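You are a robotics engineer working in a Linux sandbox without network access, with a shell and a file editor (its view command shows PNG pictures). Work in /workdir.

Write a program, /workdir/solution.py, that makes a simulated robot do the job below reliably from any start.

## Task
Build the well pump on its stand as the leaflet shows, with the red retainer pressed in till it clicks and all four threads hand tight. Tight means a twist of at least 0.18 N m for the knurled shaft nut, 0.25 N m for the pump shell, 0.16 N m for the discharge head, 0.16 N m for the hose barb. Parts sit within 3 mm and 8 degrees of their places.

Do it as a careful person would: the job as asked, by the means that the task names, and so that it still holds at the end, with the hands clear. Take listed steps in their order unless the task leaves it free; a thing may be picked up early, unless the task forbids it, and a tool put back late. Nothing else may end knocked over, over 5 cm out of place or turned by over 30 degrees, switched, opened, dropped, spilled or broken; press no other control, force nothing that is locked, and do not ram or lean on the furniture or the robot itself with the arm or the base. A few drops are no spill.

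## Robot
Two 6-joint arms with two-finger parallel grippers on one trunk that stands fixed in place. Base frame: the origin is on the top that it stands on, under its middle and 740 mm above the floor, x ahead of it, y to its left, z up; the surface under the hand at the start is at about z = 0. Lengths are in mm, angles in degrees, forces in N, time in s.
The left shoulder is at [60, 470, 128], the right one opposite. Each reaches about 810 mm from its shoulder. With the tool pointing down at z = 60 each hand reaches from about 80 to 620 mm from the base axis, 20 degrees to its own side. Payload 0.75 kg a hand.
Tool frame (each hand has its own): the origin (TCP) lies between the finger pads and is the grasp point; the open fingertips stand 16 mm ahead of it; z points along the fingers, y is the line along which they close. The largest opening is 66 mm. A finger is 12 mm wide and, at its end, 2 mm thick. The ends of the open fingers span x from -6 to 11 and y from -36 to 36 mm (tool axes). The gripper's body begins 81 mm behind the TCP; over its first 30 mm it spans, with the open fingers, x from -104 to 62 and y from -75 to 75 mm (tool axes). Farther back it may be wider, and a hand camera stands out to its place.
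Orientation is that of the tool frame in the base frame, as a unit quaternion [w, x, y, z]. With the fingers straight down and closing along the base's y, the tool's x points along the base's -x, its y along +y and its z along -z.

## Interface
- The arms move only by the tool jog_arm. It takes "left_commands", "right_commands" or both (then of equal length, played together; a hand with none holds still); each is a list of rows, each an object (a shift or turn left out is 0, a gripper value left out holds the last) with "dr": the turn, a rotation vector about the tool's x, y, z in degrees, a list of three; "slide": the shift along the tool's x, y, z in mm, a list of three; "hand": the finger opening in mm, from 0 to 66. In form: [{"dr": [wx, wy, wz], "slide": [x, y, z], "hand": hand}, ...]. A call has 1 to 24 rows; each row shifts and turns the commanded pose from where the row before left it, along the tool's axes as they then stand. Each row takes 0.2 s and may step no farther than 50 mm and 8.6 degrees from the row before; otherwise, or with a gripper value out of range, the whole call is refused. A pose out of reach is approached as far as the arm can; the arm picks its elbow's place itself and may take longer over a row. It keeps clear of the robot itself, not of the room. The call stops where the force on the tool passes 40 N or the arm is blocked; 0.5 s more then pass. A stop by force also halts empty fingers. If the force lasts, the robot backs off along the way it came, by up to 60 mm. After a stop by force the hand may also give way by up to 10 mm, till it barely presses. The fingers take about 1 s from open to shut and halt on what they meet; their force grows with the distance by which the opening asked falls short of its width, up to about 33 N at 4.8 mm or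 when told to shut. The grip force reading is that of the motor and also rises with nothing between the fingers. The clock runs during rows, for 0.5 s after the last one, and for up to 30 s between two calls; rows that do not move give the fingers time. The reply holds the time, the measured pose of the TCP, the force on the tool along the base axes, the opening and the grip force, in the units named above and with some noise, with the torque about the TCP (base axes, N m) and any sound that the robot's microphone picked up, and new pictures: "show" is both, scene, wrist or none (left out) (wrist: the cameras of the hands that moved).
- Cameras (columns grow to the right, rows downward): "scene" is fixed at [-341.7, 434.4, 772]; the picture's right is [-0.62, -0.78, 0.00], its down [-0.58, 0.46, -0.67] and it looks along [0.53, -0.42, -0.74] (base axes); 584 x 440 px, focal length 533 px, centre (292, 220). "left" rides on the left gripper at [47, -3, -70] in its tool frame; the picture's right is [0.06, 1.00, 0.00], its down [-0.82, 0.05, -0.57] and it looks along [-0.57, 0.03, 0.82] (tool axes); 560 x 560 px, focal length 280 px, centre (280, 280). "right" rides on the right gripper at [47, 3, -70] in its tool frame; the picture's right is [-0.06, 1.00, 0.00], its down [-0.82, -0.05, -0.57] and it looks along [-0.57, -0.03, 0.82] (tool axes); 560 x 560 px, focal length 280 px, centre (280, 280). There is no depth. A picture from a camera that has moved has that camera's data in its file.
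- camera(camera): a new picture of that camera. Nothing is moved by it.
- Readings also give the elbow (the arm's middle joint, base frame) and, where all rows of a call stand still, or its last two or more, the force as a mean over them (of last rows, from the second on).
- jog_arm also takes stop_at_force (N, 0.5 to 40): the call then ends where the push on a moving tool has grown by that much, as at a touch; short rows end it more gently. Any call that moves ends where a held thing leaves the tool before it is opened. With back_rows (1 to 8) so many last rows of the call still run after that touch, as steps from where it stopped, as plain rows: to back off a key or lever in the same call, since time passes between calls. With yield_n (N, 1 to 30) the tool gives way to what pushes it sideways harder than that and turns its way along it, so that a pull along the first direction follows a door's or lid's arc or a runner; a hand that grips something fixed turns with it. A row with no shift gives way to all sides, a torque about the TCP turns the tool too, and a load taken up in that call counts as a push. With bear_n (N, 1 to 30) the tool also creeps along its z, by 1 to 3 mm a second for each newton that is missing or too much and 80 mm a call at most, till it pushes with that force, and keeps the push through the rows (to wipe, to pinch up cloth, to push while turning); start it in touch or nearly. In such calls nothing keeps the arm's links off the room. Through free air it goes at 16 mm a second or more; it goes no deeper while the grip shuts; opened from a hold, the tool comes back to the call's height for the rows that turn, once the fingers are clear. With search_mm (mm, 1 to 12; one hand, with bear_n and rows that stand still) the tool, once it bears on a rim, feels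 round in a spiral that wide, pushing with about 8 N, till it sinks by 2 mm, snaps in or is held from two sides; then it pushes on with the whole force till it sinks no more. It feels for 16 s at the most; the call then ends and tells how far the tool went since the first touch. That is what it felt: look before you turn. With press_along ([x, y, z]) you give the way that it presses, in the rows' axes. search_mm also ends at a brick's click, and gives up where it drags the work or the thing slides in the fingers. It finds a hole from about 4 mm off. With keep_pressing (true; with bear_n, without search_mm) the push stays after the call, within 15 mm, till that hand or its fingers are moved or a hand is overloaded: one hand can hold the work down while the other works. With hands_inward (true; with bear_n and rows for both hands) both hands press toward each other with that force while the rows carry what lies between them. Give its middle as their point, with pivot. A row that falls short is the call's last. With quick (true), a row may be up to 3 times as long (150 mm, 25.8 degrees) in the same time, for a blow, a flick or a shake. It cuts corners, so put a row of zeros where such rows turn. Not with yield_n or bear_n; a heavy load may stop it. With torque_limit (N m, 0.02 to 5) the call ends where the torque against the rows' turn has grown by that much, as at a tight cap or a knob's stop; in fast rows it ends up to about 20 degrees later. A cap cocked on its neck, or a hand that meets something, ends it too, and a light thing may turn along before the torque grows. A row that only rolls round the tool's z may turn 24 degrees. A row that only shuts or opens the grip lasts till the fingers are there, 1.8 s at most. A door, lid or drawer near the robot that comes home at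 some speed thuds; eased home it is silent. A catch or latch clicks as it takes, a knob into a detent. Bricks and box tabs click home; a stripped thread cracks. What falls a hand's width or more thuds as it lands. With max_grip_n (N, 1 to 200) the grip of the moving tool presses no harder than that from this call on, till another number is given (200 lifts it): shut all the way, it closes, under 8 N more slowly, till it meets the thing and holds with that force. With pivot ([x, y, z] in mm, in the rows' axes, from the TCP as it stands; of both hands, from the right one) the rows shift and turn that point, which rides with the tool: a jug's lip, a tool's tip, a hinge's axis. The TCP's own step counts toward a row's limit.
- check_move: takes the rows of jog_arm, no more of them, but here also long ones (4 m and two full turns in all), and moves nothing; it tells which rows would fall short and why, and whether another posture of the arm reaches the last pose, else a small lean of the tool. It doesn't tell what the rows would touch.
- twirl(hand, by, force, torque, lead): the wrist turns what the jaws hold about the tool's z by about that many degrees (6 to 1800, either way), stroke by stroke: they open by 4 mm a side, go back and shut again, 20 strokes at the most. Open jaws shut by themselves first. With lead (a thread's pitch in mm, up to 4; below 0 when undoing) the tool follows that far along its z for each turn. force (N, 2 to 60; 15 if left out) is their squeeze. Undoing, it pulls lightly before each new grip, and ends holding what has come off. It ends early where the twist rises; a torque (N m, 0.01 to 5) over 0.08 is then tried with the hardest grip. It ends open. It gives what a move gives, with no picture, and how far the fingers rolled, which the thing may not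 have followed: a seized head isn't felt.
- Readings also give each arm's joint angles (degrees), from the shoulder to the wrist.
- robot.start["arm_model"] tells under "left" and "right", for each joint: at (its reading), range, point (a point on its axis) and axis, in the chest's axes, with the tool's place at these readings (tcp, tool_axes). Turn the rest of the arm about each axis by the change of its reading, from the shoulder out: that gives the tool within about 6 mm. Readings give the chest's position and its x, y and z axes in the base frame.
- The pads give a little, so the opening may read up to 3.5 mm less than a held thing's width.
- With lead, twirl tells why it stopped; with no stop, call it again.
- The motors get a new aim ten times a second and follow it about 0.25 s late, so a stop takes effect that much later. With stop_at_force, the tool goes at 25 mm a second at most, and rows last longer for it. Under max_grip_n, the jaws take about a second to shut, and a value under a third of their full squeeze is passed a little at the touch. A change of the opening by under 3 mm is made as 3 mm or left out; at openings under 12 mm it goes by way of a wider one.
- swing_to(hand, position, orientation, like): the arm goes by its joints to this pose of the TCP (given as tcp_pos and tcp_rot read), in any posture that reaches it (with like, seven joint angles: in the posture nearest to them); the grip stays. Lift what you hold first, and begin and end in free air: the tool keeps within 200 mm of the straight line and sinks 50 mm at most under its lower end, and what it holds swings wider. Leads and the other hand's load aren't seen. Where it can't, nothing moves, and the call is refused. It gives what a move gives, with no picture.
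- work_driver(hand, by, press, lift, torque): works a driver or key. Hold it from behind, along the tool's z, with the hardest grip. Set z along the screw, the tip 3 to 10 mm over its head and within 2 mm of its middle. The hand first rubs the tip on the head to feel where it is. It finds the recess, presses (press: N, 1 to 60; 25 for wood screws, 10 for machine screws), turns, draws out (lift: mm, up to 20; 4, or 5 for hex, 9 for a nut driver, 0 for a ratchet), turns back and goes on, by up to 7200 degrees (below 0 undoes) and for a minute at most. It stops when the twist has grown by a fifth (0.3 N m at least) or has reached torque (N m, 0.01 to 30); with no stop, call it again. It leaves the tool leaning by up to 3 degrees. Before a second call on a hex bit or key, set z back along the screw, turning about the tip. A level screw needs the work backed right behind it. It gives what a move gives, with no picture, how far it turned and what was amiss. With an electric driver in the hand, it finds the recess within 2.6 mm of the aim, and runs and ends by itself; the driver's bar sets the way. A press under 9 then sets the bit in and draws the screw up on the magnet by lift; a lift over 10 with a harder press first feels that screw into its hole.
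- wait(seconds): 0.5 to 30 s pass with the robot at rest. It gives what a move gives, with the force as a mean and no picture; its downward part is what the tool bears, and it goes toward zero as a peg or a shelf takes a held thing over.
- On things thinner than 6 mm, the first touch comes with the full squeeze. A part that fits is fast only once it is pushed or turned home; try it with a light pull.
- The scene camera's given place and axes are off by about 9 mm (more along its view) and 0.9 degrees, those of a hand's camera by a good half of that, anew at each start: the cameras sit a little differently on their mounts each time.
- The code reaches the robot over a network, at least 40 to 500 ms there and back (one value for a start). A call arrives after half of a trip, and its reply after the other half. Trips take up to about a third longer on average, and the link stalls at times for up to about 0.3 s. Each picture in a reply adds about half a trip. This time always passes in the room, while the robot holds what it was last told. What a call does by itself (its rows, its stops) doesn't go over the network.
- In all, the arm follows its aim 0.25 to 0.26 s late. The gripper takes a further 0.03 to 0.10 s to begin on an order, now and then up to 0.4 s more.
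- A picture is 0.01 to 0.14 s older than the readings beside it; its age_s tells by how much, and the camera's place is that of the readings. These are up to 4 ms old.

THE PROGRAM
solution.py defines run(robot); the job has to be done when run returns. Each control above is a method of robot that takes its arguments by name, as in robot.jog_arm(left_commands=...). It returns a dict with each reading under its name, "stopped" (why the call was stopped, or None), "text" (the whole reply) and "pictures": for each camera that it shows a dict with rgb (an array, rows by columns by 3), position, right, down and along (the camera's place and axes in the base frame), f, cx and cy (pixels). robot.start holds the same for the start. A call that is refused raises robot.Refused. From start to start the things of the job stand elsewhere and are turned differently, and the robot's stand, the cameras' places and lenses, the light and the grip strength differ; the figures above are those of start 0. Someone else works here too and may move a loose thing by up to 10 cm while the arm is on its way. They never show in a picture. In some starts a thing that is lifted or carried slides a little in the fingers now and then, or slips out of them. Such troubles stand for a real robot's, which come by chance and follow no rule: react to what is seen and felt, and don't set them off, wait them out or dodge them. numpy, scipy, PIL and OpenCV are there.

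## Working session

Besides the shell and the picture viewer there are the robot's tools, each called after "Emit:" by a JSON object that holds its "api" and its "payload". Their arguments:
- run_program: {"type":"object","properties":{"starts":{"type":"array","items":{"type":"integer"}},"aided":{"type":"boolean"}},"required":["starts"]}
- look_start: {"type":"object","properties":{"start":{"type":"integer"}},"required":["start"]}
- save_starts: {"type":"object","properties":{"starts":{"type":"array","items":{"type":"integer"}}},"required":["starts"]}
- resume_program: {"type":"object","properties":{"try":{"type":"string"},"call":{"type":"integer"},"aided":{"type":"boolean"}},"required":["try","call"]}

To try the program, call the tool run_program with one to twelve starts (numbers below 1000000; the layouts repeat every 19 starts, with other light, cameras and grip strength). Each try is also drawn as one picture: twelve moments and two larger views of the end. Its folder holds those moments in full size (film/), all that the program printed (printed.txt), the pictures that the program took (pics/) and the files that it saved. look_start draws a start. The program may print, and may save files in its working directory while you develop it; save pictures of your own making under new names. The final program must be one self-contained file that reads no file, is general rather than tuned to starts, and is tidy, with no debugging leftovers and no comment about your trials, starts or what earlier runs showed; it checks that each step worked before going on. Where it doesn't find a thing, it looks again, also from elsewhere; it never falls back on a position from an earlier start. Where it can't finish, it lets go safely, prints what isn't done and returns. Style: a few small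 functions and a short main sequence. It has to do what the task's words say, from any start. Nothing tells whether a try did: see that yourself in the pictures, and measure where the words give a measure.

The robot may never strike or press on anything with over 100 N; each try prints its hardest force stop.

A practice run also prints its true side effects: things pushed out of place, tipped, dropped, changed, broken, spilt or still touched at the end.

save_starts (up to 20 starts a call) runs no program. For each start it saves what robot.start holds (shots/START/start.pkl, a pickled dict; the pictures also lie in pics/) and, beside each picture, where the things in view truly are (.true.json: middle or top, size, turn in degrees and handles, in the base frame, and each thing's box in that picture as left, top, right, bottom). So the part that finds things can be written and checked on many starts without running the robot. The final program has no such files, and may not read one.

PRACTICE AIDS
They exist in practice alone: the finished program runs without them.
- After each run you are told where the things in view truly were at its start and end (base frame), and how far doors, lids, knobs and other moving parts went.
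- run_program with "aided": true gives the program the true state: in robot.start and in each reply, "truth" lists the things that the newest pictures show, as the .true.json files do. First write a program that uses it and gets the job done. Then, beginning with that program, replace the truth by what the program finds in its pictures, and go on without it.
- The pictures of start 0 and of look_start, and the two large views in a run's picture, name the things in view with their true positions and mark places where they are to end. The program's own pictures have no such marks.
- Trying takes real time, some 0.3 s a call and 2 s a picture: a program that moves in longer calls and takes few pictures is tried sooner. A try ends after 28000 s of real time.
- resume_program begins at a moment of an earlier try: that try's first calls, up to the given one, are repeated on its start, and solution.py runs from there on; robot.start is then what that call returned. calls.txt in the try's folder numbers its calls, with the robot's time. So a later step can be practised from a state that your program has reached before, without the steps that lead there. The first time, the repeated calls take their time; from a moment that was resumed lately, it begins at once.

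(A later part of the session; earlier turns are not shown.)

```bash
cd /workdir && cat src/d_calib.py src/e_parts.py src/f_find.py src/g_plan.py
```

```text
# ---------------------------------------------------------------- calibration

def feature_matches(pictures):
    """Points seen twice: the two pictures' numbers and the two lines of sight in the camera's axes."""
    sift = cv2.SIFT_create(1500, contrastThreshold=0.02, enable_precise_upscale=True)
    found, matches = [], []
    for i, picture in enumerate(pictures):
        points, looks = sift.detectAndCompute(cv2.cvtColor(picture['rgb'], cv2.COLOR_RGB2GRAY), None)
        pixels = np.array([p.pt for p in points]) + 0.5 - (picture['cx'], picture['cy'])
        rays = np.c_[pixels / picture['f'], np.ones(len(points))]
        for j, (other_rays, other_looks) in enumerate(found):
            for best, second in cv2.BFMatcher().knnMatch(looks, other_looks, k=2):
                a, b = rays[best.queryIdx], other_rays[best.trainIdx]
                if best.distance < 0.7 * second.distance and length(a - b) > 0.015:
                    matches.append([i, j, *a, *b])
        found.append((rays, looks))
    matches = np.array(matches)
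    return matches[:, 0].astype(int), matches[:, 1].astype(int), matches[:, 2:5], matches[:, 5:]


def camera_shift(arm, shots):
    """How far the camera sits from its given place, by where it sees the open fingers."""
    angles, width, picture = shots[0]
    backdrop = np.percentile([shot[2]['rgb'] for shot in shots], 75, axis=0)
    view = View(arm, angles, width, dict(picture, rgb=backdrop))
    view.clear[:] = 1
    fingers = Wire(np.vstack([segments(c[[0, 0, 2]], [c[2], 0.6 * c[0] + 0.4 * c[4], 0.8 * c[2] + 0.1 * (c[6] + c[7])], 15)
                              for c in (finger_corners(FULL_OPEN, side) for side in (-1, 1))]))
    T = search(fingers, view.tool, [view], [20, 20, 20, 0, 0, 0], rounds=6, count=20000)
    T, support = refine(fingers, T, [view], [5, 5, 5, 0, 0, 0])
    dbg('fingers', support)  #DBG
    return (inverse(T) @ view.tool @ arm.mount_error)[:3, 3]


def calibrate(arm, shots, matches):
    """Finds the joint offsets and the camera's true mount under which matched lines of sight meet."""
    first, second, rays_a, rays_b = matches
    mounts = [inverse(arm.forward(angles)) @ camera_of(picture) for angles, _, picture in shots]

    def misses(values):
        error = nudged(np.eye(4), values[6:])
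        cameras = np.array([arm.forward(angles + values[:6]) @ error @ mount
                            for (angles, _, _), mount in zip(shots, mounts)])
        a = np.einsum('nij,nj->ni', cameras[first, :3, :3], rays_a)
        b = np.einsum('nij,nj->ni', cameras[second, :3, :3], rays_b)
        base = cameras[first, :3, 3] - cameras[second, :3, 3]
        line_a = np.einsum('nji,nj->ni', cameras[first, :3, :2], np.cross(base, b))
        line_b = np.einsum('nji,nj->ni', cameras[second, :3, :2], np.cross(base, a))
        return shots[0][2]['f'] * (np.cross(base, b) * a).sum(1) / np.hypot(length(line_a), length(line_b) + 1e-6)

    likely = np.r_[np.zeros(6), camera_shift(arm, shots), np.zeros(3)]
    spread = np.array([0.01, 0.4, 0.4, 2, 2, 2, 0.3, 0.3, 0.3, 0.5, 0.5, 0.5])
    pairs = first * len(shots) + second
    share = np.minimum(1, 40 / np.bincount(pairs)[pairs])
    values = likely.copy()
    for scale in np.geomspace(12, 0.7, 25):
        miss = misses(values)
        J = np.array([(misses(values + d) - miss) * 1e3 for d in np.eye(12) * 1e-3]).T
        weight = share / (2 * scale * (1 + (miss / scale) ** 2)) ** 2
        normal = J.T @ (J * weight[:, None]) + np.diag(spread ** -2.0)
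        values -= np.linalg.solve(normal, J.T @ (weight * miss) + (values - likely) / spread ** 2)
    arm.offsets, arm.mount_error = values[:6], nudged(np.eye(4), values[6:])
    dbg('calib', arm.side, values, len(miss), (abs(miss) < 1).sum(), np.median(abs(miss)[abs(miss) < 2]))  #DBG
    return (abs(miss) < 1).sum() > 150



def find_heading(arm, shots):
    """Finds the offset of the first joint, which only the trunk's foot can tell."""
    views = best_views([View(arm, *shot) for shot in shots], 40 * Z)
    T, support = refine(TRUNK, search(TRUNK, np.eye(4), views, [25, 3, 2, 0, 0, 0], count=1500), views, [2, 2, 2, 0, 0, 0])
    dbg('trunk', T[:3, 3], support)  #DBG
    arm.offsets[0] += yaw_of(-arm.shoulder) - yaw_of(T[:3, 3] - arm.shoulder)
    return support > 0.3


def triangulated(views, matches):
    """The places of the matched points."""
    first, second, *rays = matches
    cameras = np.array([view.camera for view in views])
    a, b = (np.einsum('nij,nj->ni', cameras[k, :3, :3], ray / length(ray)[:, None]) for k, ray in zip(matches, rays))
    base, across = cameras[second, :3, 3] - cameras[first, :3, 3], np.cross(a, b)
    depth = (np.cross(base, b) * across).sum(1) / length(across) ** 2
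    met = (abs((base * across).sum(1)) < 1.5 * length(across)) & (length(across) > 0.1) & (depth > 0)
    return (cameras[first, :3, 3] + depth[:, None] * a)[met]

# ---------------------------------------------------------------- the parts

def tube(bore, radius, top, foot=0):
    return [(bore, foot), (radius, foot), (radius, top), (bore, top)]


def hexagon(flats, height):
    return circle(flats / 3 ** 0.5, height, 6)


class Kind:
    """A kind of part: its shape, how it looks from above, and where it is gripped.

    top is a ring on its upper side (inner radius, outer radius, height), colour that ring's against the table's;
    waist is the diameter and the height at which the fingers take it.
    """

    def __init__(self, name, profiles, top, colour, waist):
        self.name, self.shape, self.top, self.colour, self.waist = name, Shape(profiles), top, colour, waist
        self.symmetry = 60 if name == 'impeller' else 10
        self.slide = 25

    def gates(self, seat, top):
        return {'impeller': [(184, 10), (156, 12)], 'diffuser': [(186 - 18.5, 10), (seat + 5.5, 9)], 'inlet screen': [(57.7, 14)],
                'bearing sleeve': [(186, 8)]}[self.name]


SCREEN = Kind('inlet screen', [tube(25, 28, 26)], (24, 29, 26), (0.25, -0.22, -0.35), (56, 18))
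IMPELLER = Kind('impeller', [tube(13, 20, 8), tube(6.4, 9.4, 20, 2)], (12, 20, 8), (0.3, -0.2, -0.23), (19, 15.5))
DIFFUSER = Kind('diffuser', [[(22, 0), (24.5, 0), (24.5, 20), (21.7, 20), (21.7, 22.7), (10, 22.7), (10, 18.5), (22, 18.5)]],
                (8, 24, 22), (-0.43, -0.24, -0.41), (49, 10))
SLEEVE = Kind('bearing sleeve', [tube(4.4, 9.3, 12)], (0, 9, 12), (-0.5, -0.22, -0.39), (19, 8))
NUT = Kind('shaft nut', [tube(4.3, 14, 12)], (4, 14, 12), (0.1, 0.0, 0.5), (28, 8))
SHELL = Kind('pump shell', [tube(25.3, 28, 156)], (24, 29, 156), (0.35, -0.27, -0.39), (56, 130))
HEAD = Kind('discharge head', [[(9, 0), (28, 0), (28, 28), (20, 28), (20, 42), (15.7, 42), (15.7, 24), (9, 24)]],
            (9, 28, 30), (-0.25, -0.52, -0.85), (56, 18))
POPPET = Kind('valve poppet', [[(0, 0), (7, 0), (7, 10), (14, 10), (14, 13), (6, 14), (6, 42), (0, 42)]],
              (0, 14, 13), (0.3, -0.23, -0.33), (12, 35))
RETAINER = Kind('retainer', [[(6.3, 0), (15.5, 0), (15.5, 5), (18, 5), (18, 15), (6.3, 15)]],
                (6, 18, 15), (0.0, 0.85, -0.3), (36, 11))
BARB = Kind('hose barb', [[(8.6, 0), (25, 0), (25, 24.5), (23.2, 27), (12, 27), (12, 58.5), (8.6, 58.5)]],
            (9, 25, 27), (-0.2, 0.16, 0.58), (50, 14))
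STAND = Kind('stand', [[(0, 10), (28.5, 10), (28.5, 18), (24.5, 18), (24.5, 55), (21.7, 55), (21.7, 57.7), (9.5, 57.7),
                        (9.5, 59), (0, 59)], tube(0, 4, 186, 158)], (30, 62, 10), (-0.17, -0.8, -0.44), None)
PLATE = np.array([[60, 60, 10], [-60, 60, 10], [-60, -60, 10], [60, -60, 10]])
SHAFT_TOP = 186
TRUNK = Shape([[(0, 0), (50.3, 0), (50.3, 46.5), (46, 51.5), (0, 51.5)]], cores=[tube(0, 38, 51.5, 40)])


class Part:
    def __init__(self, kind, pose):
        self.kind, self.pose = kind, pose

    def hull(self):
        return apply(self.pose, self.kind.shape.hull)


def pump_shape(built):
    """The stand with the parts (kind, height) on it. Its x axis points at the label and at a corner of the shaft."""
    profiles = STAND.shape.profiles + [profile + (0, z) for kind, z in built for profile in kind.shape.profiles]
    edges = np.vstack([polygon(PLATE, 40), segments(hexagon(11.8, 60), hexagon(11.8, 153), 25)])
    return Shape(profiles, edges, cores=[tube(0, 5.9, 158, 58)])

# ---------------------------------------------------------------- finding things

CELL = 2.0
TABLE = np.stack(np.meshgrid(np.arange(-110, 380, CELL), np.arange(-460, 460, CELL), 0.0, indexing='ij'), -1)[:, :, 0]
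FOUND = 0.42    # the share of its edges from which a thing counts as found


def colours_at(views, points):
    """Each view's colours at the points, and how much it counts there: most from above."""
    colours, weights = [], []
    for view in views:
        pixels, sight = view.project(points), view.eye - points
        colours.append(sample(view.colour, pixels))
        weights.append(sample(view.clear, pixels) * np.maximum(sight[..., 2] / length(sight) - 0.45, 0) ** 2)
    return np.array(colours), np.array(weights)


def table_colour(views):
    colours, weights = colours_at(views, TABLE[35:195:4, 50:-50:4])
    return np.median(colours[weights > 0.02], axis=0)


def likeness(colours, colour):
    """Above 0 where colours, taken against the table's, are nearer to this colour than to the table's."""
    scale = np.array([0.5, 1, 1])
    return np.clip((length(colours * scale) - 1.3 * length((colours - colour) * scale)) / length(colour * scale), -0.3, 1)


def likely_places(kind, views, table, taken, count):
    """The places on the table, outside the taken circles, that look most like a part of this kind."""
    inner, outer, height = kind.top
    colours, weights = colours_at(views, TABLE + Z * (height + 6))
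    like = (likeness(colours - table, kind.colour) * weights).sum(0) / (weights.sum(0) + 0.02)
    radius = length(np.dstack(np.mgrid[-45:46, -45:46])) * CELL
    ring, around = (radius >= inner) & (radius <= outer), (radius > outer + 6) & (radius < outer + 16)
    score = cv2.filter2D(like, -1, 1.3 * ring / ring.sum() - around / around.sum())
    for place, reach in taken:
        score[length(TABLE[..., :2] - place[:2]) < reach + 0.5 * outer] = -1
    for _ in range(count):
        place = TABLE.reshape(-1, 3)[score.argmax()]
        if score.max() > 0.25:
            yield place
        score[length(TABLE - place) < outer + 12] = -1


def best_views(views, point, count=5):
    """The views that show a point unhidden and from nearest."""
    shown = [view for view in views if sample(view.clear, view.project(point + circle(12, 0, 8))[None]).mean() > 0.7]
    return sorted(shown, key=lambda view: length(view.eye - point))[:count]


def locate(kind, T, views, play=6.0, lean=28.0):
    """Fits a part that stands or leans about at T. Returns its pose and the share of its edges that were found."""
    views = best_views(views, apply(T, Z * kind.top[2]))
    fits = []
    for tilt, count in ((0, 500), (lean, 3000)):
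        found = search(kind.shape, T, views, [play, play, 5, tilt, tilt, 0], count=count)
        fits.append(refine(kind.shape, found, views, [2, 2, 2, tilt / 4, tilt / 4, 0]))
    return max(fits, key=lambda fit: fit[1] + 0.03 * (tilt_of(fit[0]) < 0.1))


def turned_to_socket(T, views):
    """An impeller's pose, turned so that its x axis points at a corner of its hexagonal hole."""
    socket = Wire(polygon(hexagon(12.1, 20), 10))
    poses = [T @ turn(Z * angle) for angle in range(0, 60, 10)]
    return max((refine(socket, each, views, [0.3, 0.3, 0.1, 0.1, 0.1, 5]) for each in poses), key=lambda fit: fit[1])[0]


def locate_stand(shape, place, views):
    """Fits the stand about at a place. Returns its pose and the share of its edges that were found."""
    views = best_views(views, place + 40 * Z, 6)
    plate = Wire(polygon(PLATE, 30))
    poses = [search(plate, shift(place) @ turn(Z * yaw), views, [15, 15, 2, 0, 0, 15], count=3000) for yaw in (0, 30, 60)]
    T = max((refine(plate, each, views, [2, 2, 1, 0, 0, 2]) for each in poses), key=lambda fit: fit[1])[0]

    def lettering(side):
        colours, weights = colours_at(views, apply(side, np.mgrid[42:53, -28:29, 10:11][..., 0].T))
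        weights = weights * (colours[..., 1] < 0.15)    # not the brass
        white = (colours[..., :2].sum(-1) * weights).sum((1, 2)) / (weights.sum((1, 2)) + 1e-9)
        return np.percentile(white[weights.sum((1, 2)) > 0.2 * weights.sum((1, 2)).max()], 30)

    sides = [T @ turn(Z * angle) for angle in range(0, 360, 90)]
    dbg('label', np.array([lettering(side) for side in sides]))  #DBG
    return refine(shape, max(sides, key=lettering), views, [2, 2, 2, 0.5, 0.5, 1])


def leaflet_surface(points):
    """Points all over the leaflet, which is the plane behind the parts that holds most of the given points."""
    points = points[(abs(points - (420, 0, 205)) < (190, 400, 195)).all(1)]
    a, b, c = points[np.random.default_rng(0).integers(len(points), size=(3, 300))]
    normals = np.cross(b - a, c - a)
    near = abs(points @ normals.T - (a * normals).sum(1)) < 4 * length(normals)
    points = points[near[:, near.sum(0).argmax()]]
    plane = np.linalg.lstsq(np.c_[np.ones(len(points)), points[:, 1:]], points[:, 0], rcond=None)[0]
    low, high = np.percentile(points[:, 1], [0.5, 99.5])
    y, z = (grid.ravel() for grid in np.mgrid[low - 30:high + 30:22j, 0:280:15j])
    return np.c_[plane[0] + plane[1] * y + plane[2] * z, y, z]

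# ---------------------------------------------------------------- room to move

GRIPPER = np.array([[[-30, -80, -115], [30, 80, -76]], [[25, -14, -125], [62, 14, -68]],
                    [[-110, -32, -150], [-30, 32, -84]], [[-42, -45, -240], [42, 45, -115]]])    # boxes, tool frame
GRIPPER_CORNERS = np.array([[box[i, 0], box[j, 1], box[k, 2]] for box in GRIPPER for i, j, k in np.ndindex(2, 2, 2)])
PADS = np.array([3, 0, 11.0])    # where the fingers hold a thing, tool frame
WALL = 498    # the left elbow meets a wall beyond this y


def grip_on(kind, yaw, pitch):
    """The tool's pose in the frame of the part that it holds."""
    return tool(Z * kind.waist[1], yaw, pitch) @ shift(-PADS)


def slack(arm, angles):
    """How many degrees a posture is from a joint's end, the wrist's dead point, full stretch and the wall."""
    elbow = arm.chain(angles)[0]
    return min(168 - abs(angles[[0, 3, 5]]).max(), 75 - angles[1], angles[2] - 14, 158 - angles[2],
               angles[4] - 14, 120 - angles[4], (WALL - elbow[1, 3]) / 5)


def room(arm, angles, opening, points, load=None):
    """How far the arm and its load keep from the points and the table, beyond what each of its parts needs."""
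    elbow, wrist, T = arm.chain(angles)
    local = apply(inverse(T), points)
    local = local[length(local + 80 * Z) < 260]
    body = np.maximum(GRIPPER[:, 0] - local[:, None], local[:, None] - GRIPPER[:, 1]).max(2)
    back, aside = 15.5 - local[:, 2], abs(local[:, 1]) - opening / 2
    fingers = np.max([abs(local[:, 0] - 3) - 5 - 0.3 * back, -aside, aside - 2 - 0.42 * back, -back, back - 92], axis=0)
    forearm = apply(inverse(wrist), points)
    forearm[:, 2] -= np.clip(forearm[:, 2], -arm.links[1], 0)
    gaps = [body.min(initial=99) - 6, fingers.min(initial=99) - 2, length(forearm).min() - 48,
            apply(T, GRIPPER_CORNERS)[:, 2].min() - 16]
    if load:
        shape, held = load.kind.shape, apply(inverse(load.pose), local)
        gaps.append(np.max([length(held[:, :2]) - shape.radius, -held[:, 2], held[:, 2] - shape.height], axis=0).min(initial=99))
    return min(gaps)


def route(arm, goal, points):
    """A way from where the arm is to a posture, clear of the points: the direct one, or one by way of others."""
    start, chance = arm.posture, np.random.default_rng(0)
    tips = np.vstack([PADS + 5 * Z] + ([arm.load.hull()] if arm.load else []))

    def clear(angles):
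        return min(room(arm, angles, arm.width, points, arm.load), apply(arm.forward(angles), tips)[:, 2].min() - 8)

    ends = [(arm.forward(angles), clear(angles)) for angles in (start, goal)]
    least = min(slack(arm, start), slack(arm, goal), 0) - 0.5

    def passable(angles):
        away = [length(gap(end, arm.forward(angles))) for end, _ in ends]
        needed = min(22, *(there - 2 + 0.15 * far for (_, there), far in zip(ends, away)))
        return slack(arm, angles) >= least and clear(angles) >= needed

    for attempt in range(400):
        stops = [start]
        for share in np.sort(chance.uniform(0, 1, min(attempt, 1 + attempt % 2))):
            step = np.r_[chance.normal(0, 0.4, 2), chance.uniform(0, 1), 0, 0, 0] * min(40 + 4 * attempt, 260)
            between = start + share * (goal - start)
            stops.append(arm.solve(nudged(arm.forward(between), step)))
        legs = list(zip(stops, stops[1:] + [goal]))
        if all(passable(angles) for angles in stops[1:]):
            if all(passable(angles) for a, b in legs for angles in arm.sweep(b, a, fine=2)):
                dbg('route', attempt)  #DBG
                return [angles for a, b in legs for angles in arm.sweep(b, a) + [b]][:-1]
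    raise Trouble('no free way for the %s arm' % arm.side)


def awkwardness(arm, poses, opening, points, load=None):
    """What it costs to stand in each of these poses; infinite where the arm cannot."""
    cost = 0
    for T in poses:
        angles = arm.solve(T)
        free = slack(arm, angles)
        space = room(arm, angles, opening, points, load) if free > 0 else -1
        if space < 0:
            return np.inf
        cost = max(cost, 12 / (2 + space) + 20 / (3 + free) + (abs(angles[3]) + abs(angles[5])) / 200)
    return cost
```

```bash
cd /workdir && cat src/h_bench.py src/i_hand.py src/z_dev.py
```

```text
# ---------------------------------------------------------------- the bench

# Views over the left half of the table (x, y, z, yaw, pitch); the right arm takes them mirrored.
TOUR = [(200, 240, 250, 0, -10), (60, 185, 240, 0, -10), (110, 180, 222, -60, 0), (130, 180, 222, -135, -5),
        (170, 130, 215, -115, 35), (190, 110, 215, -75, 20), (200, 120, 215, -35, 35), (220, 160, 215, 10, 10),
        (180, 70, 225, -75, 35), (170, 230, 240, -45, -15)]
KIT = {'left': [DIFFUSER] * 5 + [IMPELLER] * 5 + [NUT, SLEEVE], 'right': [HEAD, RETAINER, BARB, POPPET, SHELL, SCREEN]}


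class Bench:
    """What is known of the table: the loose parts, the stand, what is built on it, and the fixed things."""

    def __init__(self, robot):
        self.left, self.right = Arm(robot, 'left'), Arm(robot, 'right')
        self.parts, self.built, self.pump = [], [], pump_shape([])
        self.fixed = np.vstack([circle(r, z, 24) for r, z in ((50, 8), (50, 28), (50, 47), (45, 68), (33, 88), (33, 108))]
                               + [circle(24, z, 10) - X * 0.3 * (z - 110) for z in range(125, 480, 20)]
                               + [circle(r, z, 30) + arm.shoulder * (1, 1, 0) for arm in (self.left, self.right)
                                  for r, z in ((98, 15), (70, 45), (65, 75), (60, 110), (55, 145))])

    @property
    def top(self):
        return self.pump.height

    def add(self, kind, height):
        self.built.append((kind, height))
        self.pump = pump_shape(self.built)

    def obstacles(self, arm, without=None):
        """Points on everything that this arm has to keep clear of."""
        plate = np.mgrid[-60:61:20, -60:61:20, 10:11].reshape(3, -1).T
        return np.vstack([self.fixed, apply(arm.stand, np.vstack([self.pump.hull, plate]))]
                         + [part.hull() for part in self.parts if part is not without])

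    def taken(self, arm):
        """The circles on the table where no further part can be."""
        return ([(np.zeros(3), 52), (self.left.shoulder, 90), (self.right.shoulder, 90), (arm.stand[:3, 3], 30)]
                + [(apply(part.pose, Z * z), part.kind.shape.radius) for part in self.parts
                   for z in np.arange(10, part.kind.shape.height, 30)])

    def travel(self, arm, T, **options):
        return arm.follow(route(arm, arm.solve(T), self.obstacles(arm)), **options)

    def park(self, arm):
        self.travel(arm, tool([200, 260 * arm.sign, 250], -30 * arm.sign))


def find_parts(bench, arm, kinds, views):
    """Adds the parts of these kinds that the views show to the bench. Returns the kinds still missing."""
    missing = list(kinds)
    for kind in dict.fromkeys(kinds):
        for place in likely_places(kind, views, arm.table, bench.taken(arm), missing.count(kind) + 4):
            T, support = locate(kind, shift(place + 6 * Z), views)
            dbg('found' if support > FOUND else 'not', kind.name, T[:3, 3], tilt_of(T), support)  #DBG
            if support > FOUND:
                bench.parts.append(Part(kind, turned_to_socket(T, best_views(views, T[:3, 3])) if kind is IMPELLER else T))
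                missing.remove(kind)
            if kind not in missing:
                break
    return missing


def survey(bench, arm):
    """Looks over the arm's half of the table, calibrates the arm, and finds the stand and the parts there."""
    shots = []
    for x, y, z, yaw, pitch in TOUR:
        arm.swing(tool([x, y * arm.sign, z], yaw * arm.sign, pitch), rest=2, look=True)
        shots.append(arm.shot())
    matches = feature_matches([picture for _, _, picture in shots])
    if not (calibrate(arm, shots, matches) and find_heading(arm, shots)):
        raise Trouble('the %s arm could not be calibrated' % arm.side)
    keep('calib', arm.side, arm.offsets, arm.mount_error)  #DBG
    views = [View(arm, *shot) for shot in shots]
    arm.table = table_colour(views)
    place = next(likely_places(STAND, views, arm.table, [], 1))
    arm.stand, support = locate_stand(bench.pump, place, views)
    dbg('stand', arm.stand[:3, 3], yaw_of(arm.stand[:, 0]), support)  #DBG
    bench.fixed = np.vstack([bench.fixed, leaflet_surface(triangulated(views, matches))])
    return find_parts(bench, arm, KIT[arm.side], views)

# ---------------------------------------------------------------- picking and placing

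PITCHES = (0, 10, 20, 30, 38, 45, 52)
HOVER = 45.0    # how high above a part the hand looks at it


def opening_for(kind):
    return min(kind.waist[0] + 15, FULL_OPEN)


def on_pump(arm, height, angle, held):
    """The tool's pose when what it holds stands on the pump's axis."""
    return arm.stand @ shift(Z * height) @ turn(Z * angle) @ inverse(held)


def fitting(bench, arm, kind, held, seat, angles):
    """The best way to bring a held part to its seat: the cost, the turn about the axis, the height to let go at."""
    points, best = bench.obstacles(arm), (np.inf, 0, seat)
    for angle in angles:
        over = on_pump(arm, bench.top + 14, angle, held)
        above, roll = awkwardness(arm, [over], opening_for(kind), points), abs(arm.solve(over)[3]) / 4
        for slide in range(0, kind.slide + 1, 5):
            if above + roll + slide / 4 >= best[0]:
                break
            poses = [on_pump(arm, z, angle, held) for z in (seat + slide - 2, seat + slide + 25)]
            cost = max(above, awkwardness(arm, poses, opening_for(kind), points)) + roll + slide / 4
            best = min(best, (cost, angle, seat + slide))
    return best


def taking(bench, arm, part, grip):
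    """What it costs to take a part with this grip."""
    T = part.pose @ grip
    poses = [T, shift(Z * HOVER) @ T]
    return awkwardness(arm, poses, opening_for(part.kind), bench.obstacles(arm, part)) + 10 * abs(T[2, 1])


def choose(bench, arm, kind, seat):
    """The part of this kind and the grip with which it comes to its seat most easily."""
    options = []
    for pitch in PITCHES:
        fits = {yaw: fitting(bench, arm, kind, inverse(grip_on(kind, 0, pitch)), seat, [yaw])[0] for yaw in range(0, 360, 10)}
        for part in (part for part in bench.parts if part.kind is kind):
            for yaw in fits:
                fit = min(cost for other, cost in fits.items() if (other - yaw) % kind.symmetry == 0)
                if fit < np.inf:
                    options.append((fit + taking(bench, arm, part, grip_on(kind, yaw, pitch)), yaw, pitch, part))
    cost, yaw, pitch, part = min(options, key=lambda option: option[0])
    dbg('choose', kind.name, part.pose[:3, 3], cost, yaw, pitch)  #DBG
    if cost == np.inf:
        raise Trouble('the %s cannot be gripped' % kind.name)
    return part, grip_on(kind, yaw, pitch)


def look_at(arm, part, views, play):
    """Measures a loose part anew, with one more picture."""
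    views.append(arm.look())
    shape = part.kind.shape
    T, support = refine(shape, search(shape, part.pose, views, [play, play, 1, 2, 2, 0]), views, [2, 2, 0.7, 1, 1, 0])
    dbg('look', part.kind.name, gap(part.pose, T), support)  #DBG
    if support < FOUND:
        raise Trouble('the %s is not where it was' % part.kind.name)
    part.pose = T


def pick(bench, arm, part, grip, force=40):
    kind, views = part.kind, []
    bench.travel(arm, shift(Z * HOVER) @ part.pose @ grip, hand=opening_for(kind), rest=2, look=True)
    look_at(arm, part, views, 6)
    arm.go(part.pose @ grip, step=12, rest=2, look=True)
    look_at(arm, part, views, 2)
    arm.trim(part.pose @ grip, PADS, (1.8, 1.8, 1.6))
    if kind is IMPELLER:
        T = turned_to_socket(part.pose, views)
        part.pose = T @ turn(Z * 60 * round(turn_of(inverse(T) @ part.pose)[2] / 60))
    arm.grip(0, max_grip_n=force)
    dbg('gripped', arm.width, gap(arm.pose, part.pose @ grip))  #DBG
    bench.parts.remove(part)
    arm.load = Part(kind, inverse(arm.pose) @ part.pose)
    arm.load.pose[1, 3] -= apply(arm.load.pose, Z * kind.waist[1])[1]
    arm.go(shift(Z * HOVER) @ arm.pose, step=15)


def look_at_load(arm):
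    """Measures the part in the fingers anew. Returns the view with that part left out."""
    view, load = arm.look(), arm.load
    shape, T = load.kind.shape, view.tool @ load.pose
    T, support = refine(shape, search(shape, T, [view], [2, 2, 2, 5, 5, 0]), [view], [1, 1, 1, 3, 3, 0])
    dbg('load', gap(load.pose, inverse(view.tool) @ T), support, arm.width)  #DBG
    if support < FOUND or abs(arm.width - load.kind.waist[0]) > 5:
        raise Trouble('the %s has slipped' % load.kind.name)
    load.pose = inverse(view.tool) @ T
    view.cover(apply(T, shape.hull))
    return view


def look_at_stand(bench, arm, view):
    T = search(bench.pump, arm.stand, [view], [4, 4, 0, 0, 0, 2])
    T, support = refine(bench.pump, T, [view], [2, 2, 0, 0, 0, 1])
    dbg('stand', gap(arm.stand, T), support)  #DBG
    arm.stand = T


def lower(arm, T, step=3.0):
    """Goes down to a pose. Returns by how much the tool stays above it."""
    arm.go(T, step=step, touching=True, rest=2)
    dbg('lower', T[2, 3], gap(T, arm.pose), arm.reply[arm.side + '_contact_force'])  #DBG
    return gap(T, arm.pose)[2]


def fit(bench, arm, seat):
    """Brings the held part down the pump's axis to its seat, and lets go."""
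    kind = arm.load.kind
    cost, angle, height = fitting(bench, arm, kind, arm.load.pose, seat, range(0, 360, kind.symmetry))
    dbg('fitting', cost, angle, height)  #DBG

    def at(z):
        return on_pump(arm, z, angle, arm.load.pose)

    bench.travel(arm, at(bench.top + 14), rest=2, look=True)
    look_at_stand(bench, arm, look_at_load(arm))
    for gate, depth in kind.gates(seat, bench.top):
        if gate + 4 < height:
            break
        arm.go(at(gate + 5), step=10)
        arm.trim(at(gate + 5), arm.load.pose[:3, 3])
        arm.look()  #DBG
        end = max(gate - depth, height - 4)
        short = lower(arm, at(end)) - max(seat - end, 0)
        if short > 3:
            short = lower(arm, at(end - 4)) - 4 - max(seat - end, 0)
        if short > 3:
            look_at_load(arm)  #DBG
            arm.jog([{'slide': [0, 0, 0]}] * 2, touching=True, bear_n=4, search_mm=4, press_along=(-arm.pose[2, :3]).tolist())
            dbg('SEARCH', arm.reply['stopped'], arm.reply['text'].split('chest axes')[-1][50:], gap(at(end), arm.pose))  #DBG
            look_at_load(arm)  #DBG
            if gap(at(end), arm.pose)[2] - max(seat - end, 0) > 3:
                raise Trouble('the %s does not go on' % kind.name)
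    if height < end:
        lower(arm, at(height), step=8)
    look_at_load(arm)  #DBG
    arm.grip(opening_for(kind))
    arm.load = None
    arm.go(arm.pose @ shift(-30 * Z), step=10, rest=2, look=True)
    view = arm.look()
    bench.add(kind, seat)
    look_at_stand(bench, arm, view)
    place = arm.stand @ shift(Z * seat)
    T, support = refine(kind.shape, search(kind.shape, place, [view], [1, 1, 6, 3, 3, 0]), [view], [0.5, 0.5, 3, 2, 2, 0])
    dbg('SEAT', kind.name, gap(place, T), support)  #DBG

import pickle, traceback, time
np.set_printoptions(precision=2, suppress=True, linewidth=220)
class Log:
    def __init__(s, robot):
        s._r = robot; s.start = robot.start; s.Refused = robot.Refused; s.calls = [('start', {}, robot.start)]
    def __getattr__(s, n):
        f = getattr(s._r, n)
        def g(**k):
            r = f(**k); s.calls.append((n, k, r)); return r
        return g
_LOG = {'robot': None, 'lines': [], 'data': []}
def dbg(*a):
    r = _LOG['robot']
    head = '' if r is None else '%d %.0fs ' % (len(r.calls) - 1, next(c[2]['time'] for c in r.calls[::-1] if 'time' in c[2]))
    line = head + ' '.join(('%.2f' % x if isinstance(x, (float, np.floating)) else ' '.join(str(x).split())) for x in a)
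    if r is None:
        if _LOG.get('echo', True): print(line)
    else: _LOG['lines'].append(line)
def keep(*a):
    r = _LOG['robot']
    if r is not None: _LOG['data'].append((len(r.calls) - 1,) + a)
def logged(main):
    def run(robot):
        robot = _LOG['robot'] = Log(robot); _LOG['lines'].clear(); _LOG['data'].clear()
        try: main(robot)
        except Exception:
            dbg(traceback.format_exc()); print(traceback.format_exc()[-200:])
        finally:
            open('dbg.txt', 'w').write('\n'.join(_LOG['lines']) + '\n')
            pickle.dump(robot.calls, open('log.pkl', 'wb')); pickle.dump(_LOG['data'], open('data.pkl', 'wb'))
    return run
def checkpoint(bench, name):
    kinds = {id(v): k for k, v in globals().items() if isinstance(v, Kind)}
    def arm(a):
        d = {k: v for k, v in vars(a).items() if k not in ('robot', 'reply', 'load')}
        d['load'] = a.load and (kinds[id(a.load.kind)], a.load.pose)
        return d
    rest = {k: v for k, v in vars(bench).items() if k not in ('left', 'right', 'parts', 'built', 'pump')}
    state = dict(left=arm(bench.left), right=arm(bench.right), parts=[(kinds[id(p.kind)], p.pose) for p in bench.parts],
                 built=[(kinds[id(k)], z) for k, z in bench.built], rest=rest)
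    keep('state', name, pickle.dumps(state)); dbg('=====', name)
def restore(robot, blob):
    state, g = pickle.loads(blob), globals()
    bench = object.__new__(Bench); vars(bench).update(state['rest'])
    for side in ('left', 'right'):
        a = object.__new__(Arm); vars(a).update(state[side]); a.robot = robot; a.reply = {}
        a.load = a.load and Part(g[a.load[0]], a.load[1]); setattr(bench, side, a)
    bench.parts = [Part(g[k], T) for k, T in state['parts']]
    bench.built = [(g[k], z) for k, z in state['built']]; bench.pump = pump_shape(bench.built)
    return bench
RESUME = None
```

```bash
cd /workdir && cat e4.py; echo ------; cat e5.py; echo ------; cat dv.py; echo -----; cat tomo.py; cat t1.py; cat t4.py
```

```text
IMPELLER.slide = 0; DIFFUSER.slide = 0; SLEEVE.slide = 0
def fit(bench, arm, seat):
    kind = arm.load.kind
    cost, angle, height = fitting(bench, arm, kind, arm.load.pose, seat, range(0, 360, kind.symmetry))
    at = lambda z: on_pump(arm, z, angle, arm.load.pose)
    def tell(t):
        P = inverse(arm.stand) @ arm.pose @ arm.load.pose
        dbg(t, P[:3, 3], turn_of(turn(-Z * angle) @ P), arm.reply.get('left_mean force'), arm.reply['stopped'] or '', [(t['yaw'], t.get('tilt'), t['foot_top_z']) for t in arm.reply.get('truth', []) if t['name'] == kind.name and length(np.array(t['centre'][:2]) - arm.stand[:2, 3]) < 10])
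        return P[2, 3]
    bench.travel(arm, at(200), rest=2, look=True)
    look_at_stand(bench, arm, look_at_load(arm)); dbg('posture', arm.posture)
    P = arm.load.pose[:3, 3]
    if kind is SCREEN:
        arm.go(at(64), step=15); arm.trim(at(64), P); lower(arm, at(35))
    elif kind is IMPELLER:
        arm.go(at(191), step=10); arm.trim(at(191), P, (1.3, 1.3, 4))
        arm.go(at(163), step=6); arm.trim(at(163), P); tell('over')
        arm.bear(12, 2.4); tell('12')
        for k in range(5):
            z0 = tell('') if k else 999
            arm.bear(28, 3); z = tell('28')
            if z0 - z < 1 or z < seat + 1: break
        arm.bear(1, 2); tell('1')
    elif kind is SLEEVE:
        arm.go(at(191), step=10); arm.trim(at(191), P, (0.7, 0.7, 3), 6); tell('over'); arm.look()
        arm.bear(3, 2); z = tell('3')
        if z > 180: arm.bear(4, 0.4, search_mm=3); tell('search')
        arm.bear(8, 2); tell('8')
        arm.bear(1, 1.6); tell('1')
    else:
        arm.go(at(seat + 14), step=12); arm.trim(at(seat + 14), P); tell('over')
        arm.bear(4, 2); tell('4')
        arm.bear(12, 2); tell('12')
        arm.bear(1, 1.6); tell('1')
    if kind is not SCREEN:
        view = arm.look(); T = view.tool @ arm.load.pose
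        T2, support = refine(kind.shape, search(kind.shape, T, [view], [2, 2, 2, 5, 5, 0]), [view], [1, 1, 1, 3, 3, 0]); dbg('in hand', gap(T, T2), support)
    arm.grip(opening_for(kind)); arm.load = None
    arm.go(arm.pose @ shift(-30 * Z), step=10, rest=2, look=True)
    view = arm.look(); bench.add(kind, seat); look_at_stand(bench, arm, view)
    place = arm.stand @ shift(Z * seat)
    T, support = refine(kind.shape, search(kind.shape, place, [view], [1, 1, 6, 3, 3, 0]), [view], [0.5, 0.5, 3, 2, 2, 0])
    dbg('SEAT', kind.name, gap(place, T), support, [(t['yaw'], t.get('tilt'), t['foot_top_z']) for t in arm.reply.get('truth', []) if t['name'] == kind.name and length(np.array(t['centre'][:2]) - arm.stand[:2, 3]) < 10])

def begin(bench):
    for arm in (bench.left, bench.right):
        arm.go(shift([-20, 0, 25]) @ arm.pose, tool([200, 260 * arm.sign, 250], 0, 0))
    for arm in (bench.right, bench.left):
        dbg('missing', [k.name for k in survey(bench, arm)])
def put(side, kind, seat, park=False):
    def step(bench):
        global PITCHES
        arm = getattr(bench, side); PITCHES = (45, 52) if seat < 90 and kind is not SCREEN else (20, 30, 38, 45, 52)
        pick(bench, arm, *choose(bench, arm, kind, seat))
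        fit(bench, arm, seat)
        if park: bench.park(arm)
    return step
STEPS = [('survey', begin), ('screen', put('right', SCREEN, 18, True))]
for k in range(5):
    STEPS += [('imp%d' % k, put('left', IMPELLER, 60 + 20 * k)), ('dif%d' % k, put('left', DIFFUSER, 57 + 20 * k))]
STEPS += [('sleeve', put('left', SLEEVE, 160, True))]
def run(robot):
    bench = restore(robot, RESUME[1]) if RESUME else Bench(robot)
    first = 6
    for name, step in STEPS[first:]:
        if name != 'survey': checkpoint(bench, name)
        step(bench)
    checkpoint(bench, 'end')
------
def run(robot):
    bench = restore(robot, RESUME[1]); arm = bench.right
    S = arm.stand[:3, 3]; yaw = yaw_of(S - arm.shoulder)
    bench.travel(arm, tool(S + Z * 250, yaw, 5), rest=2); dbg('dither')
    for k in range(14): arm.jog([STILL] * 3, True); dbg(arm.angles - arm.command - arm.sag(arm.angles), arm.pose[:3, 3])
    for k in range(4): arm.read(robot.wait(seconds=1)); dbg('wait', arm.angles - arm.command - arm.sag(arm.angles), arm.pose[:3, 3])
    for k in range(8):
        arm.jog([{'slide': [0, 0, -5]}] * 3 + [STILL], True); up = arm.pose[:3, 3]
        arm.jog([{'slide': [0, 0, 5]}] * 3 + [STILL], True); dbg('updown', arm.angles - arm.command - arm.sag(arm.angles), up, arm.pose[:3, 3])
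------
"""offline helpers"""
import pickle,sys,json,glob,re
import lib
from lib import *
class FakeRobot:
    def __init__(s,start): s.start=start
def load(run):
    L=pickle.load(open(run+'/log.pkl','rb'));D=pickle.load(open(run+'/data.pkl','rb'))
    arms={s:Arm(FakeRobot(L[0][2]),s) for s in('left','right')}
    for d in D:
        if d[1]=='calib': arms[d[2]].offsets,arms[d[2]].mount_error=d[3],d[4]
    return L,D,arms
class Lazy:
    def __init__(s,*a): s.a=a
    def __call__(s): return View(*s.a)
def shots(L,arm,lo=1,hi=1e9):
    out={};arm.angles=np.zeros(6)
    for i,(n,k,r) in enumerate(L):
        if arm.side+'_tcp_pos' in r: arm.read(r)
        if lo<=i<=hi and arm.side in r.get('pictures',{}): out[i]=Lazy(arm,arm.angles.copy(),arm.width,r['pictures'][arm.side])
    return out
def truth(s):
    T={}
    for f in glob.glob(f'shots/{s}/pics/*.true.json'):
        for t in json.load(open(f))['things']: T[(t['name'],tuple(t['centre']))]=t
    return list(T.values())
def crop(view,shape,T,size=300,draw=True,pad=1.3,others=()):
    c=apply(T,[0,0,shape.height/2]);u=view.project(c);R=np.hypot(shape.radius,shape.height/2)*pad*view.f/max(((c-view.eye)@view.camera[:3,2]),30)
    s=size/2/R;M=np.array([[-s,0,size/2+s*u[0]],[0,-s,size/2+s*u[1]]])
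    im=cv2.warpAffine(view.rgb,M,(size,size),flags=cv2.INTER_CUBIC)[...,::-1].copy()
    if draw:
        for sh,TT,col in ((shape,T,(0,255,0)),)+tuple(others):
          for v,p,n in sightings(sh,TT,[view]):
            for q in v.project(p+TT[:3,3])@M[:,:2].T+M[:,2]: cv2.circle(im,tuple((q*16).round().astype(int)),10,col,-1,cv2.LINE_AA,4)
    return im
def label(im,t): cv2.putText(im,t,(3,14),0,.45,(0,0,0),3);cv2.putText(im,t,(3,14),0,.45,(255,255,255),1);return im
def tile(ims,cols,out='tmp/m.png'):
    h=max(i.shape[0] for i in ims);w=max(i.shape[1] for i in ims);W=np.zeros((h*((len(ims)+cols-1)//cols),w*cols,3),np.uint8)
    for j,i in enumerate(ims): W[h*(j//cols):h*(j//cols)+i.shape[0],w*(j%cols):w*(j%cols)+i.shape[1]]=i
    cv2.imwrite(out,W)
def plane(v,o,a,b,ra,rb,s,grid=10):
    A,B=np.meshgrid(np.arange(ra[0],ra[1],1/s),np.arange(rb[1],rb[0],-1/s))
    uv=v.project(np.array(o)+A[...,None]*a+B[...,None]*b).astype(np.float32)
    im=cv2.remap(v.rgb,uv[...,0],uv[...,1],cv2.INTER_CUBIC)[...,::-1].copy()
    if grid:
        for g in range(-500,500,grid):
            if ra[0]<g<ra[1]: x=int(round((g-ra[0])*s));im[::4,x]=(0,255,0);cv2.putText(im,str(g),(x-8,10),0,.35,(0,255,255))
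            if rb[0]<g<rb[1]: y=int(round((rb[1]-g)*s));im[y,::4]=(0,255,0);cv2.putText(im,str(g),(0,y+3),0,.35,(0,255,255))
    return im
def sideview(v,T,r,z0,z1,s,grid=5):
    d=v.eye-T[:3,3];a=np.cross(T[:3,2],d);a/=length(a);return plane(v,T[:3,3],a,T[:3,2],(-r,r),(z0,z1),s,grid)
def state(run,name):
    d=[d for d in pickle.load(open(run+'/data.pkl','rb')) if d[1]=='state' and d[2]==name][-1]
    return restore(None,d[3])
def rshots(run,arm,lo=1,hi=1e9): return shots(pickle.load(open(run+'/log.pkl','rb')),arm,lo,hi)
-----
from dv import *
def tomo(S,pairs,r1,z0,z1,st=.25,k=3):
    R,Zz=np.meshgrid(np.arange(2,r1,st),np.arange(z1,z0,-st));acc=np.zeros(R.shape);cnt=0
    for T,v in pairs:
        e=apply(inverse(T),v.eye);a0=np.arctan2(e[1],e[0]);t=a0+np.linspace(-np.pi,np.pi,48,endpoint=False)
        P=np.stack([R[...,None]*np.cos(t),R[...,None]*np.sin(t),Zz[...,None]+0*t],-1).reshape(-1,48,3)
        out=[]
        for Q in np.array_split(P,max(1,len(P)//20000+1)):
            u=v.project(apply(T,Q));d=np.roll(u,-1,1)-np.roll(u,1,1);n=d[...,::-1]*(1,-1)/(length(d)[...,None]+1e-9)
            out.append((np.tanh(edge_across(sample(v.edges,u),n)/.08)*sample(v.clear,u)).mean(1))
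        w=1/length(e)**2;acc+=w*np.concatenate(out).reshape(R.shape);cnt+=w
    acc/=cnt;im=cv2.applyColorMap((np.clip(acc/acc.max(),0,1)**1.5*255).astype(np.uint8),cv2.COLORMAP_INFERNO);im=cv2.resize(im,None,fx=k,fy=k,interpolation=cv2.INTER_CUBIC)
    px=lambda r,z:(int(((r-2)/st+.5)*k),int(((z1-z)/st+.5)*k))
    for p in S.profiles: cv2.polylines(im,[np.array([px(*q) for q in p])],True,(0,255,0),1)
    from scipy.ndimage import maximum_filter
    pk=np.argwhere((acc==maximum_filter(acc,7))&(acc>.35*acc.max()));pk=sorted(pk,key=lambda p:-acc[tuple(p)])[:12]
    for p in pk: cv2.putText(im,'%.1f,%.1f'%(R[tuple(p)],Zz[tuple(p)]),(px(R[tuple(p)],Zz[tuple(p)])[0]-30,px(R[tuple(p)],Zz[tuple(p)])[1]-5),0,.38,(255,255,255))
    return im,[(round(R[tuple(p)],1),round(Zz[tuple(p)],1),round(acc[tuple(p)],2)) for p in pk]
def good(S,T,V,share=.75,n=6):
    return sorted([v for v,p,_ in sightings(S,T,V) if len(p)>share*len(S.outline(apply(inverse(T),v.eye))[0])],key=lambda v:length(v.eye-T[:3,3]))[:n]
from dv import *
import time
for s in map(int,sys.argv[1:]):
    L,D,A=load(f'runs/006_start{s}');b=Bench(FakeRobot(L[0][2]));lib._LOG['echo']=True
    t=[t for t in truth(s) if t['name']=='pump stand'][0];print('TRUE',t['centre'],wrap(t['yaw']-90))
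    for arm in (b.right,b.left):
        S=iter([x.a[1:] for x in shots(L,A[arm.side]).values()]);arm.swing=lambda *a,**k:0;arm.shot=lambda:next(S)
        print('missing',[k.name for k in survey(b,arm)])
    for arm in (b.right,b.left): del arm.swing,arm.shot
    pickle.dump(b,open(f'tmp/bench{s}.pkl','wb'))
from dv import *
import time
for s in map(int,sys.argv[1:]):
    b=pickle.load(open(f'tmp/bench{s}.pkl','rb'));print('layout',s,[ (a.stand[:3,2]*57.3)[:2] for a in (b.left,b.right)])
    for p in b.parts: p.kind=[k for k in vars(lib).values() if isinstance(k,Kind) and k.name==p.kind.name][0]
    todo=[('right',SCREEN,15)]+[x for k in range(5) for x in (('left',IMPELLER,59+20*k),('left',DIFFUSER,55+20*k))]+[('left',SLEEVE,159)]
    for side,kind,seat in todo:
        arm=getattr(b,side);t=time.time()
        try:
            part,grip=choose(b,arm,kind,seat);b.parts.remove(part)
            c,a,h=fitting(b,arm,kind,inverse(grip),seat,range(0,360,kind.symmetry));print('     slide',h-seat,'%.1fs'%(time.time()-t))
        except (Trouble,ValueError) as e: print(e)
        b.add(kind,seat)
```

```bash
cd /workdir && cat e6.py; ls runs; cat runs/025_start0/dbg.txt | cut -c1-220 | tail -60; cat runs/026_start0/dbg.txt | cut -c1-220 | tail -50
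```

```text
NAMES = {'shaft nut': 'knurled shaft nut', 'retainer': 'valve retainer'}
def truth(robot, name):
    r = robot.camera(camera='scene'); name = NAMES.get(name, name)
    return [(t['yaw'], t.get('tilt'), t['foot_top_z']) for t in r.get('truth', []) if t['name'] in (name, 'pump stand')]
def tighten(bench, arm, kind, steps, by=3):
    arm.settle(); arm.grip(0, max_grip_n=200)
    for k in range(steps):
        arm.roll(by); dbg('step', arm.angles[5], arm.command[5] - arm.angles[5], arm.reply[arm.side + '_ft_torque'][2], arm.width, arm.reply.get('sound'), truth(arm.robot, kind.name) if k % 2 else '')
        if arm.reply[arm.side + '_ft_torque'][2] > 0.33: break
def place(bench, arm, kind, entry, rest):
    kind.slide = 0; kind.symmetry = 10
    pick(bench, arm, *choose(bench, arm, kind, rest))
    cost, angle, height = fitting(bench, arm, kind, arm.load.pose, rest, range(0, 360, 10))
    at = lambda z: on_pump(arm, z, angle, arm.load.pose)
    def tell(t):
        P = inverse(arm.stand) @ arm.pose @ arm.load.pose
        dbg(t, P[:3, 3], turn_of(turn(-Z * angle) @ P), arm.reply.get(arm.side + '_mean force'), arm.reply['stopped'] or '', arm.reply.get('sound'), truth(arm.robot, kind.name)); return P[2, 3]
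    bench.travel(arm, at(bench.top + 14), rest=2, look=True)
    look_at_stand(bench, arm, look_at_load(arm)); P = arm.load.pose[:3, 3]
    arm.go(at(entry + 7), step=10, look=True); look_at_load(arm); arm.trim(at(entry + 7), P, (0.9, 0.9, 4), 5); z = tell('over')
    checkpoint(bench, 'over')
    arm.go(at(entry - 12), step=4, touching=True, rest=2); z = tell('low')
    for k in range(6):
        arm.bear(6, 2); z, z0 = tell('6'), z
        if z0 - z < 1: break
    arm.bear(1, 1.6); tell('1'); arm.look()
    checkpoint(bench, 'down')
    arm.grip(opening_for(kind)); arm.load = None
    arm.go(arm.pose @ shift(-40 * Z), step=10, rest=2, look=True); dbg(truth(arm.robot, kind.name))
    return z
def screw(bench, arm, kind, pads, lead, strokes):
    S = arm.stand[:3, 3]; yaw = yaw_of(S - arm.shoulder)
    G = tool(S + Z * (pads + 11), yaw); arm.go(shift(Z * 25) @ G, look=True); arm.go(G, step=6); arm.trim(G, (0, 0, 11), (1.3, 1.3, 4)); arm.settle()
    for k in range(strokes):
        arm.roll(-160 - arm.angles[5]); arm.grip(0, max_grip_n=15)
        ok = arm.roll(320, lead * 320 / 360, torque_limit=0.12)
        dbg('rolled', apply(inverse(arm.stand) @ arm.pose, [0, 0, 11]), arm.angles[5], arm.width, arm.reply[arm.side + '_ft_torque'], arm.reply.get('sound'), truth(arm.robot, kind.name))
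        if not ok: return True
        arm.grip(opening_for(kind))
002_start0
003_start0
004_start0
004_start15
005_start0
006_start0
006_start1
006_start11
006_start12
006_start14
006_start18
006_start4
006_start6
007_start0
007_start6
008_start0
009_start0
009_start2
010_start0
011_start0
012_start0
013_start0
014_start0
015_start0
016_start0
017_start0
018_start0
018_start2
018_start3
019_start0
020_start0
021_start0
022_start0
023_start0
024_start0
025_start0
026_start0
027_start0
028_start0
1 715s stand [1.44 2.63 0. 0. 0. 1.69] 0.67
3 718s trim [ 1.27 -1.11 0. ] [-0.36 -0.16 -0.08]
4 719s trim [-0.26 1.01 -0.04] [ 0.16 0.1 -0.08]
10 732s rolled [ -1.45 3.19 190.64] 159.18 53.90 [-0.02, -0.2, 0.04] None [(-85.0, 0, [0.0, 186.0]), (-43.0, 0, [48.0, 204.0])]
16 747s rolled [ -2.33 4.42 189.44] 159.96 55.70 [-0.02, 0.03, 0.08] None [(-86.0, 0, [0.0, 186.0]), (-3.0, 0, [46.0, 202.0])]
22 762s rolled [ -2.75 1.17 187.38] 159.65 54.20 [-0.1, 0.21, 0.1] None [(-86.0, 0, [0.0, 186.0]), (43.0, 0, [45.0, 201.0])]
26 773s CUT right ['stopped in row 12 (right hand): the torque grew by the amount asked; the commanded pose is now the measured one']
27 773s rolled [ -2.6 3.15 186.41] -29.53 54.50 [-0.04, 0.19, -0.21] None [(-86.0, 0, [0.0, 186.0]), (-91.0, 0, [44.0, 200.0])]
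27 773s ===== snug
29 774s step -28.47 1.94 0.48 54.20 None 
31 776s step -25.89 2.36 0.68 54.20 None [(-86.0, 0, [0.0, 186.0]), (-95.0, 0, [44.0, 200.0])]
31 776s ===== end
4 781s stand [ 1.99 -1.77 0. 0. 0. -2.17] 0.64
4 781s ===== head
4 781s choose discharge head [ 127.12 -271.77 7.47] 3.98 70 0
4 781s route 2
5 785s look discharge head [ 0.16 0.09 -0.69 0.18 0.02 -0. ] 0.53
6 787s look discharge head [-0.16 -0.26 -0.29 -0.59 0.18 0. ] 0.48
6 787s trim [ 0.65 -1.04 0.61] [-0.02 0.73 -0.79]
7 789s gripped 53.90 [ 1.45 -0.96 0.9 -0.14 0.5 -0.79]
8 790s route 11
9 794s load [ 0.03 0.01 -0.04 0.31 -0.1 0.01] 0.44 53.90
9 794s stand [ 0.2 -0.22 0. 0. 0. -0.02] 0.75
10 795s load [ 0.36 0.39 0.05 -0.28 -0.02 0.03] 0.45 53.90
10 795s trim [-2.7 0.53 -1.13] [-0.29 -0.25 0.39]
11 796s trim [ 1.97 2.12 -1.54] [-0.05 -1.43 0.13]
12 797s trim [-0.42 0.6 -1.35] [-0.33 -0.67 0.13]
13 797s over [ -0.37 0.64 208.35] [ 0.13 0.73 -0.13] None  None [(-86.0, 0, [0.0, 186.0]), (-107.0, 1, [209.0, 252.0])]
13 797s ===== over
15 800s low [ -2.94 -2.18 198.03] [ 1.75 0.23 -0.47] [0.33, 2.19, 6.65]  None [(-86.0, 0, [0.0, 186.0]), (-108.0, 4, [196.0, 243.0])]
17 802s 6 [ -3. -2.3 198.02] [ 1.83 0.15 -0.47] [0.31, 1.9, 6.92]  None [(-86.0, 0, [0.0, 186.0]), (-108.0, 4, [196.0, 243.0])]
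19 804s 1 [ -2.74 -0.86 197.86] [ 1.5 0.15 -0.53] [0.19, 0.34, 1.65]  None [(-86.0, 0, [0.0, 186.0]), (-108.0, 4, [196.0, 243.0])]
20 804s ===== down
23 808s [(-86.0, 0, [0.0, 186.0]), (-110.0, 13, [188.0, 246.0])]
23 808s ===== headon
25 811s trim [ 0.18 -0.68 6.42] [ 0.85 -0.24 -0.08]
26 812s trim [-1.08 0.33 -1.19] [-0.41 0.09 0.01]
31 822s rolled [ -0.51 3.05 218.32] 159.61 53.90 [-0.03, 0.06, 0.0] None [(-86.0, 0, [0.0, 186.0]), (-71.0, 25, [183.0, 251.0])]
36 835s rolled [ -0.98 3.21 220.39] 159.81 55.40 [-0.04, -0.11, 0.11] None [(-86.0, 0, [0.0, 186.0]), (-32.0, 30, [184.0, 249.0])]
40 844s CUT right ['stopped in row 6 (right hand): the torque grew by the amount asked; the commanded pose is now the measured one']
41 844s rolled [ 1.96 -2.24 220.71] -43.66 55.10 [-0.04, -0.01, -0.06] None [(-86.0, 0, [0.0, 186.0]), (-140.0, 32, [184.0, 253.0])]
41 844s ===== snug
44 847s step -42.75 0.59 0.04 54.80 None 
46 848s step -41.40 0.74 0.05 54.80 None [(-86.0, 0, [0.0, 186.0]), (-142.0, 32, [186.0, 255.0])]
47 849s step -39.86 0.70 0.04 54.80 None 
49 851s step -38.55 0.89 0.03 54.80 None [(-86.0, 0, [0.0, 186.0]), (-145.0, 32, [187.0, 256.0])]
50 852s step -36.63 0.47 0.05 54.80 None 
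52 853s step -35.39 0.73 0.07 54.80 None [(-86.0, 0, [0.0, 186.0]), (-149.0, 32, [188.0, 256.0])]
53 854s step -34.01 0.85 0.02 54.80 None 
55 855s step -32.08 0.43 -0.01 54.80 None [(-86.0, 0, [0.0, 186.0]), (-152.0, 32, [188.0, 257.0])]
56 857s step -30.76 0.60 0.04 54.80 None 
58 858s step -29.35 0.69 0.07 54.80 None [(-86.0, 0, [0.0, 186.0]), (-155.0, 32, [189.0, 257.0])]
59 859s step -27.79 0.63 0.05 54.80 None 
61 860s step -26.43 0.77 0.04 54.80 None [(-86.0, 0, [0.0, 186.0]), (-158.0, 32, [189.0, 257.0])]
62 861s step -24.61 0.45 0.05 54.80 None 
64 863s step -23.23 0.57 0.04 54.80 None [(-86.0, 0, [0.0, 186.0]), (-161.0, 32, [190.0, 257.0])]
67 866s ===== end
```

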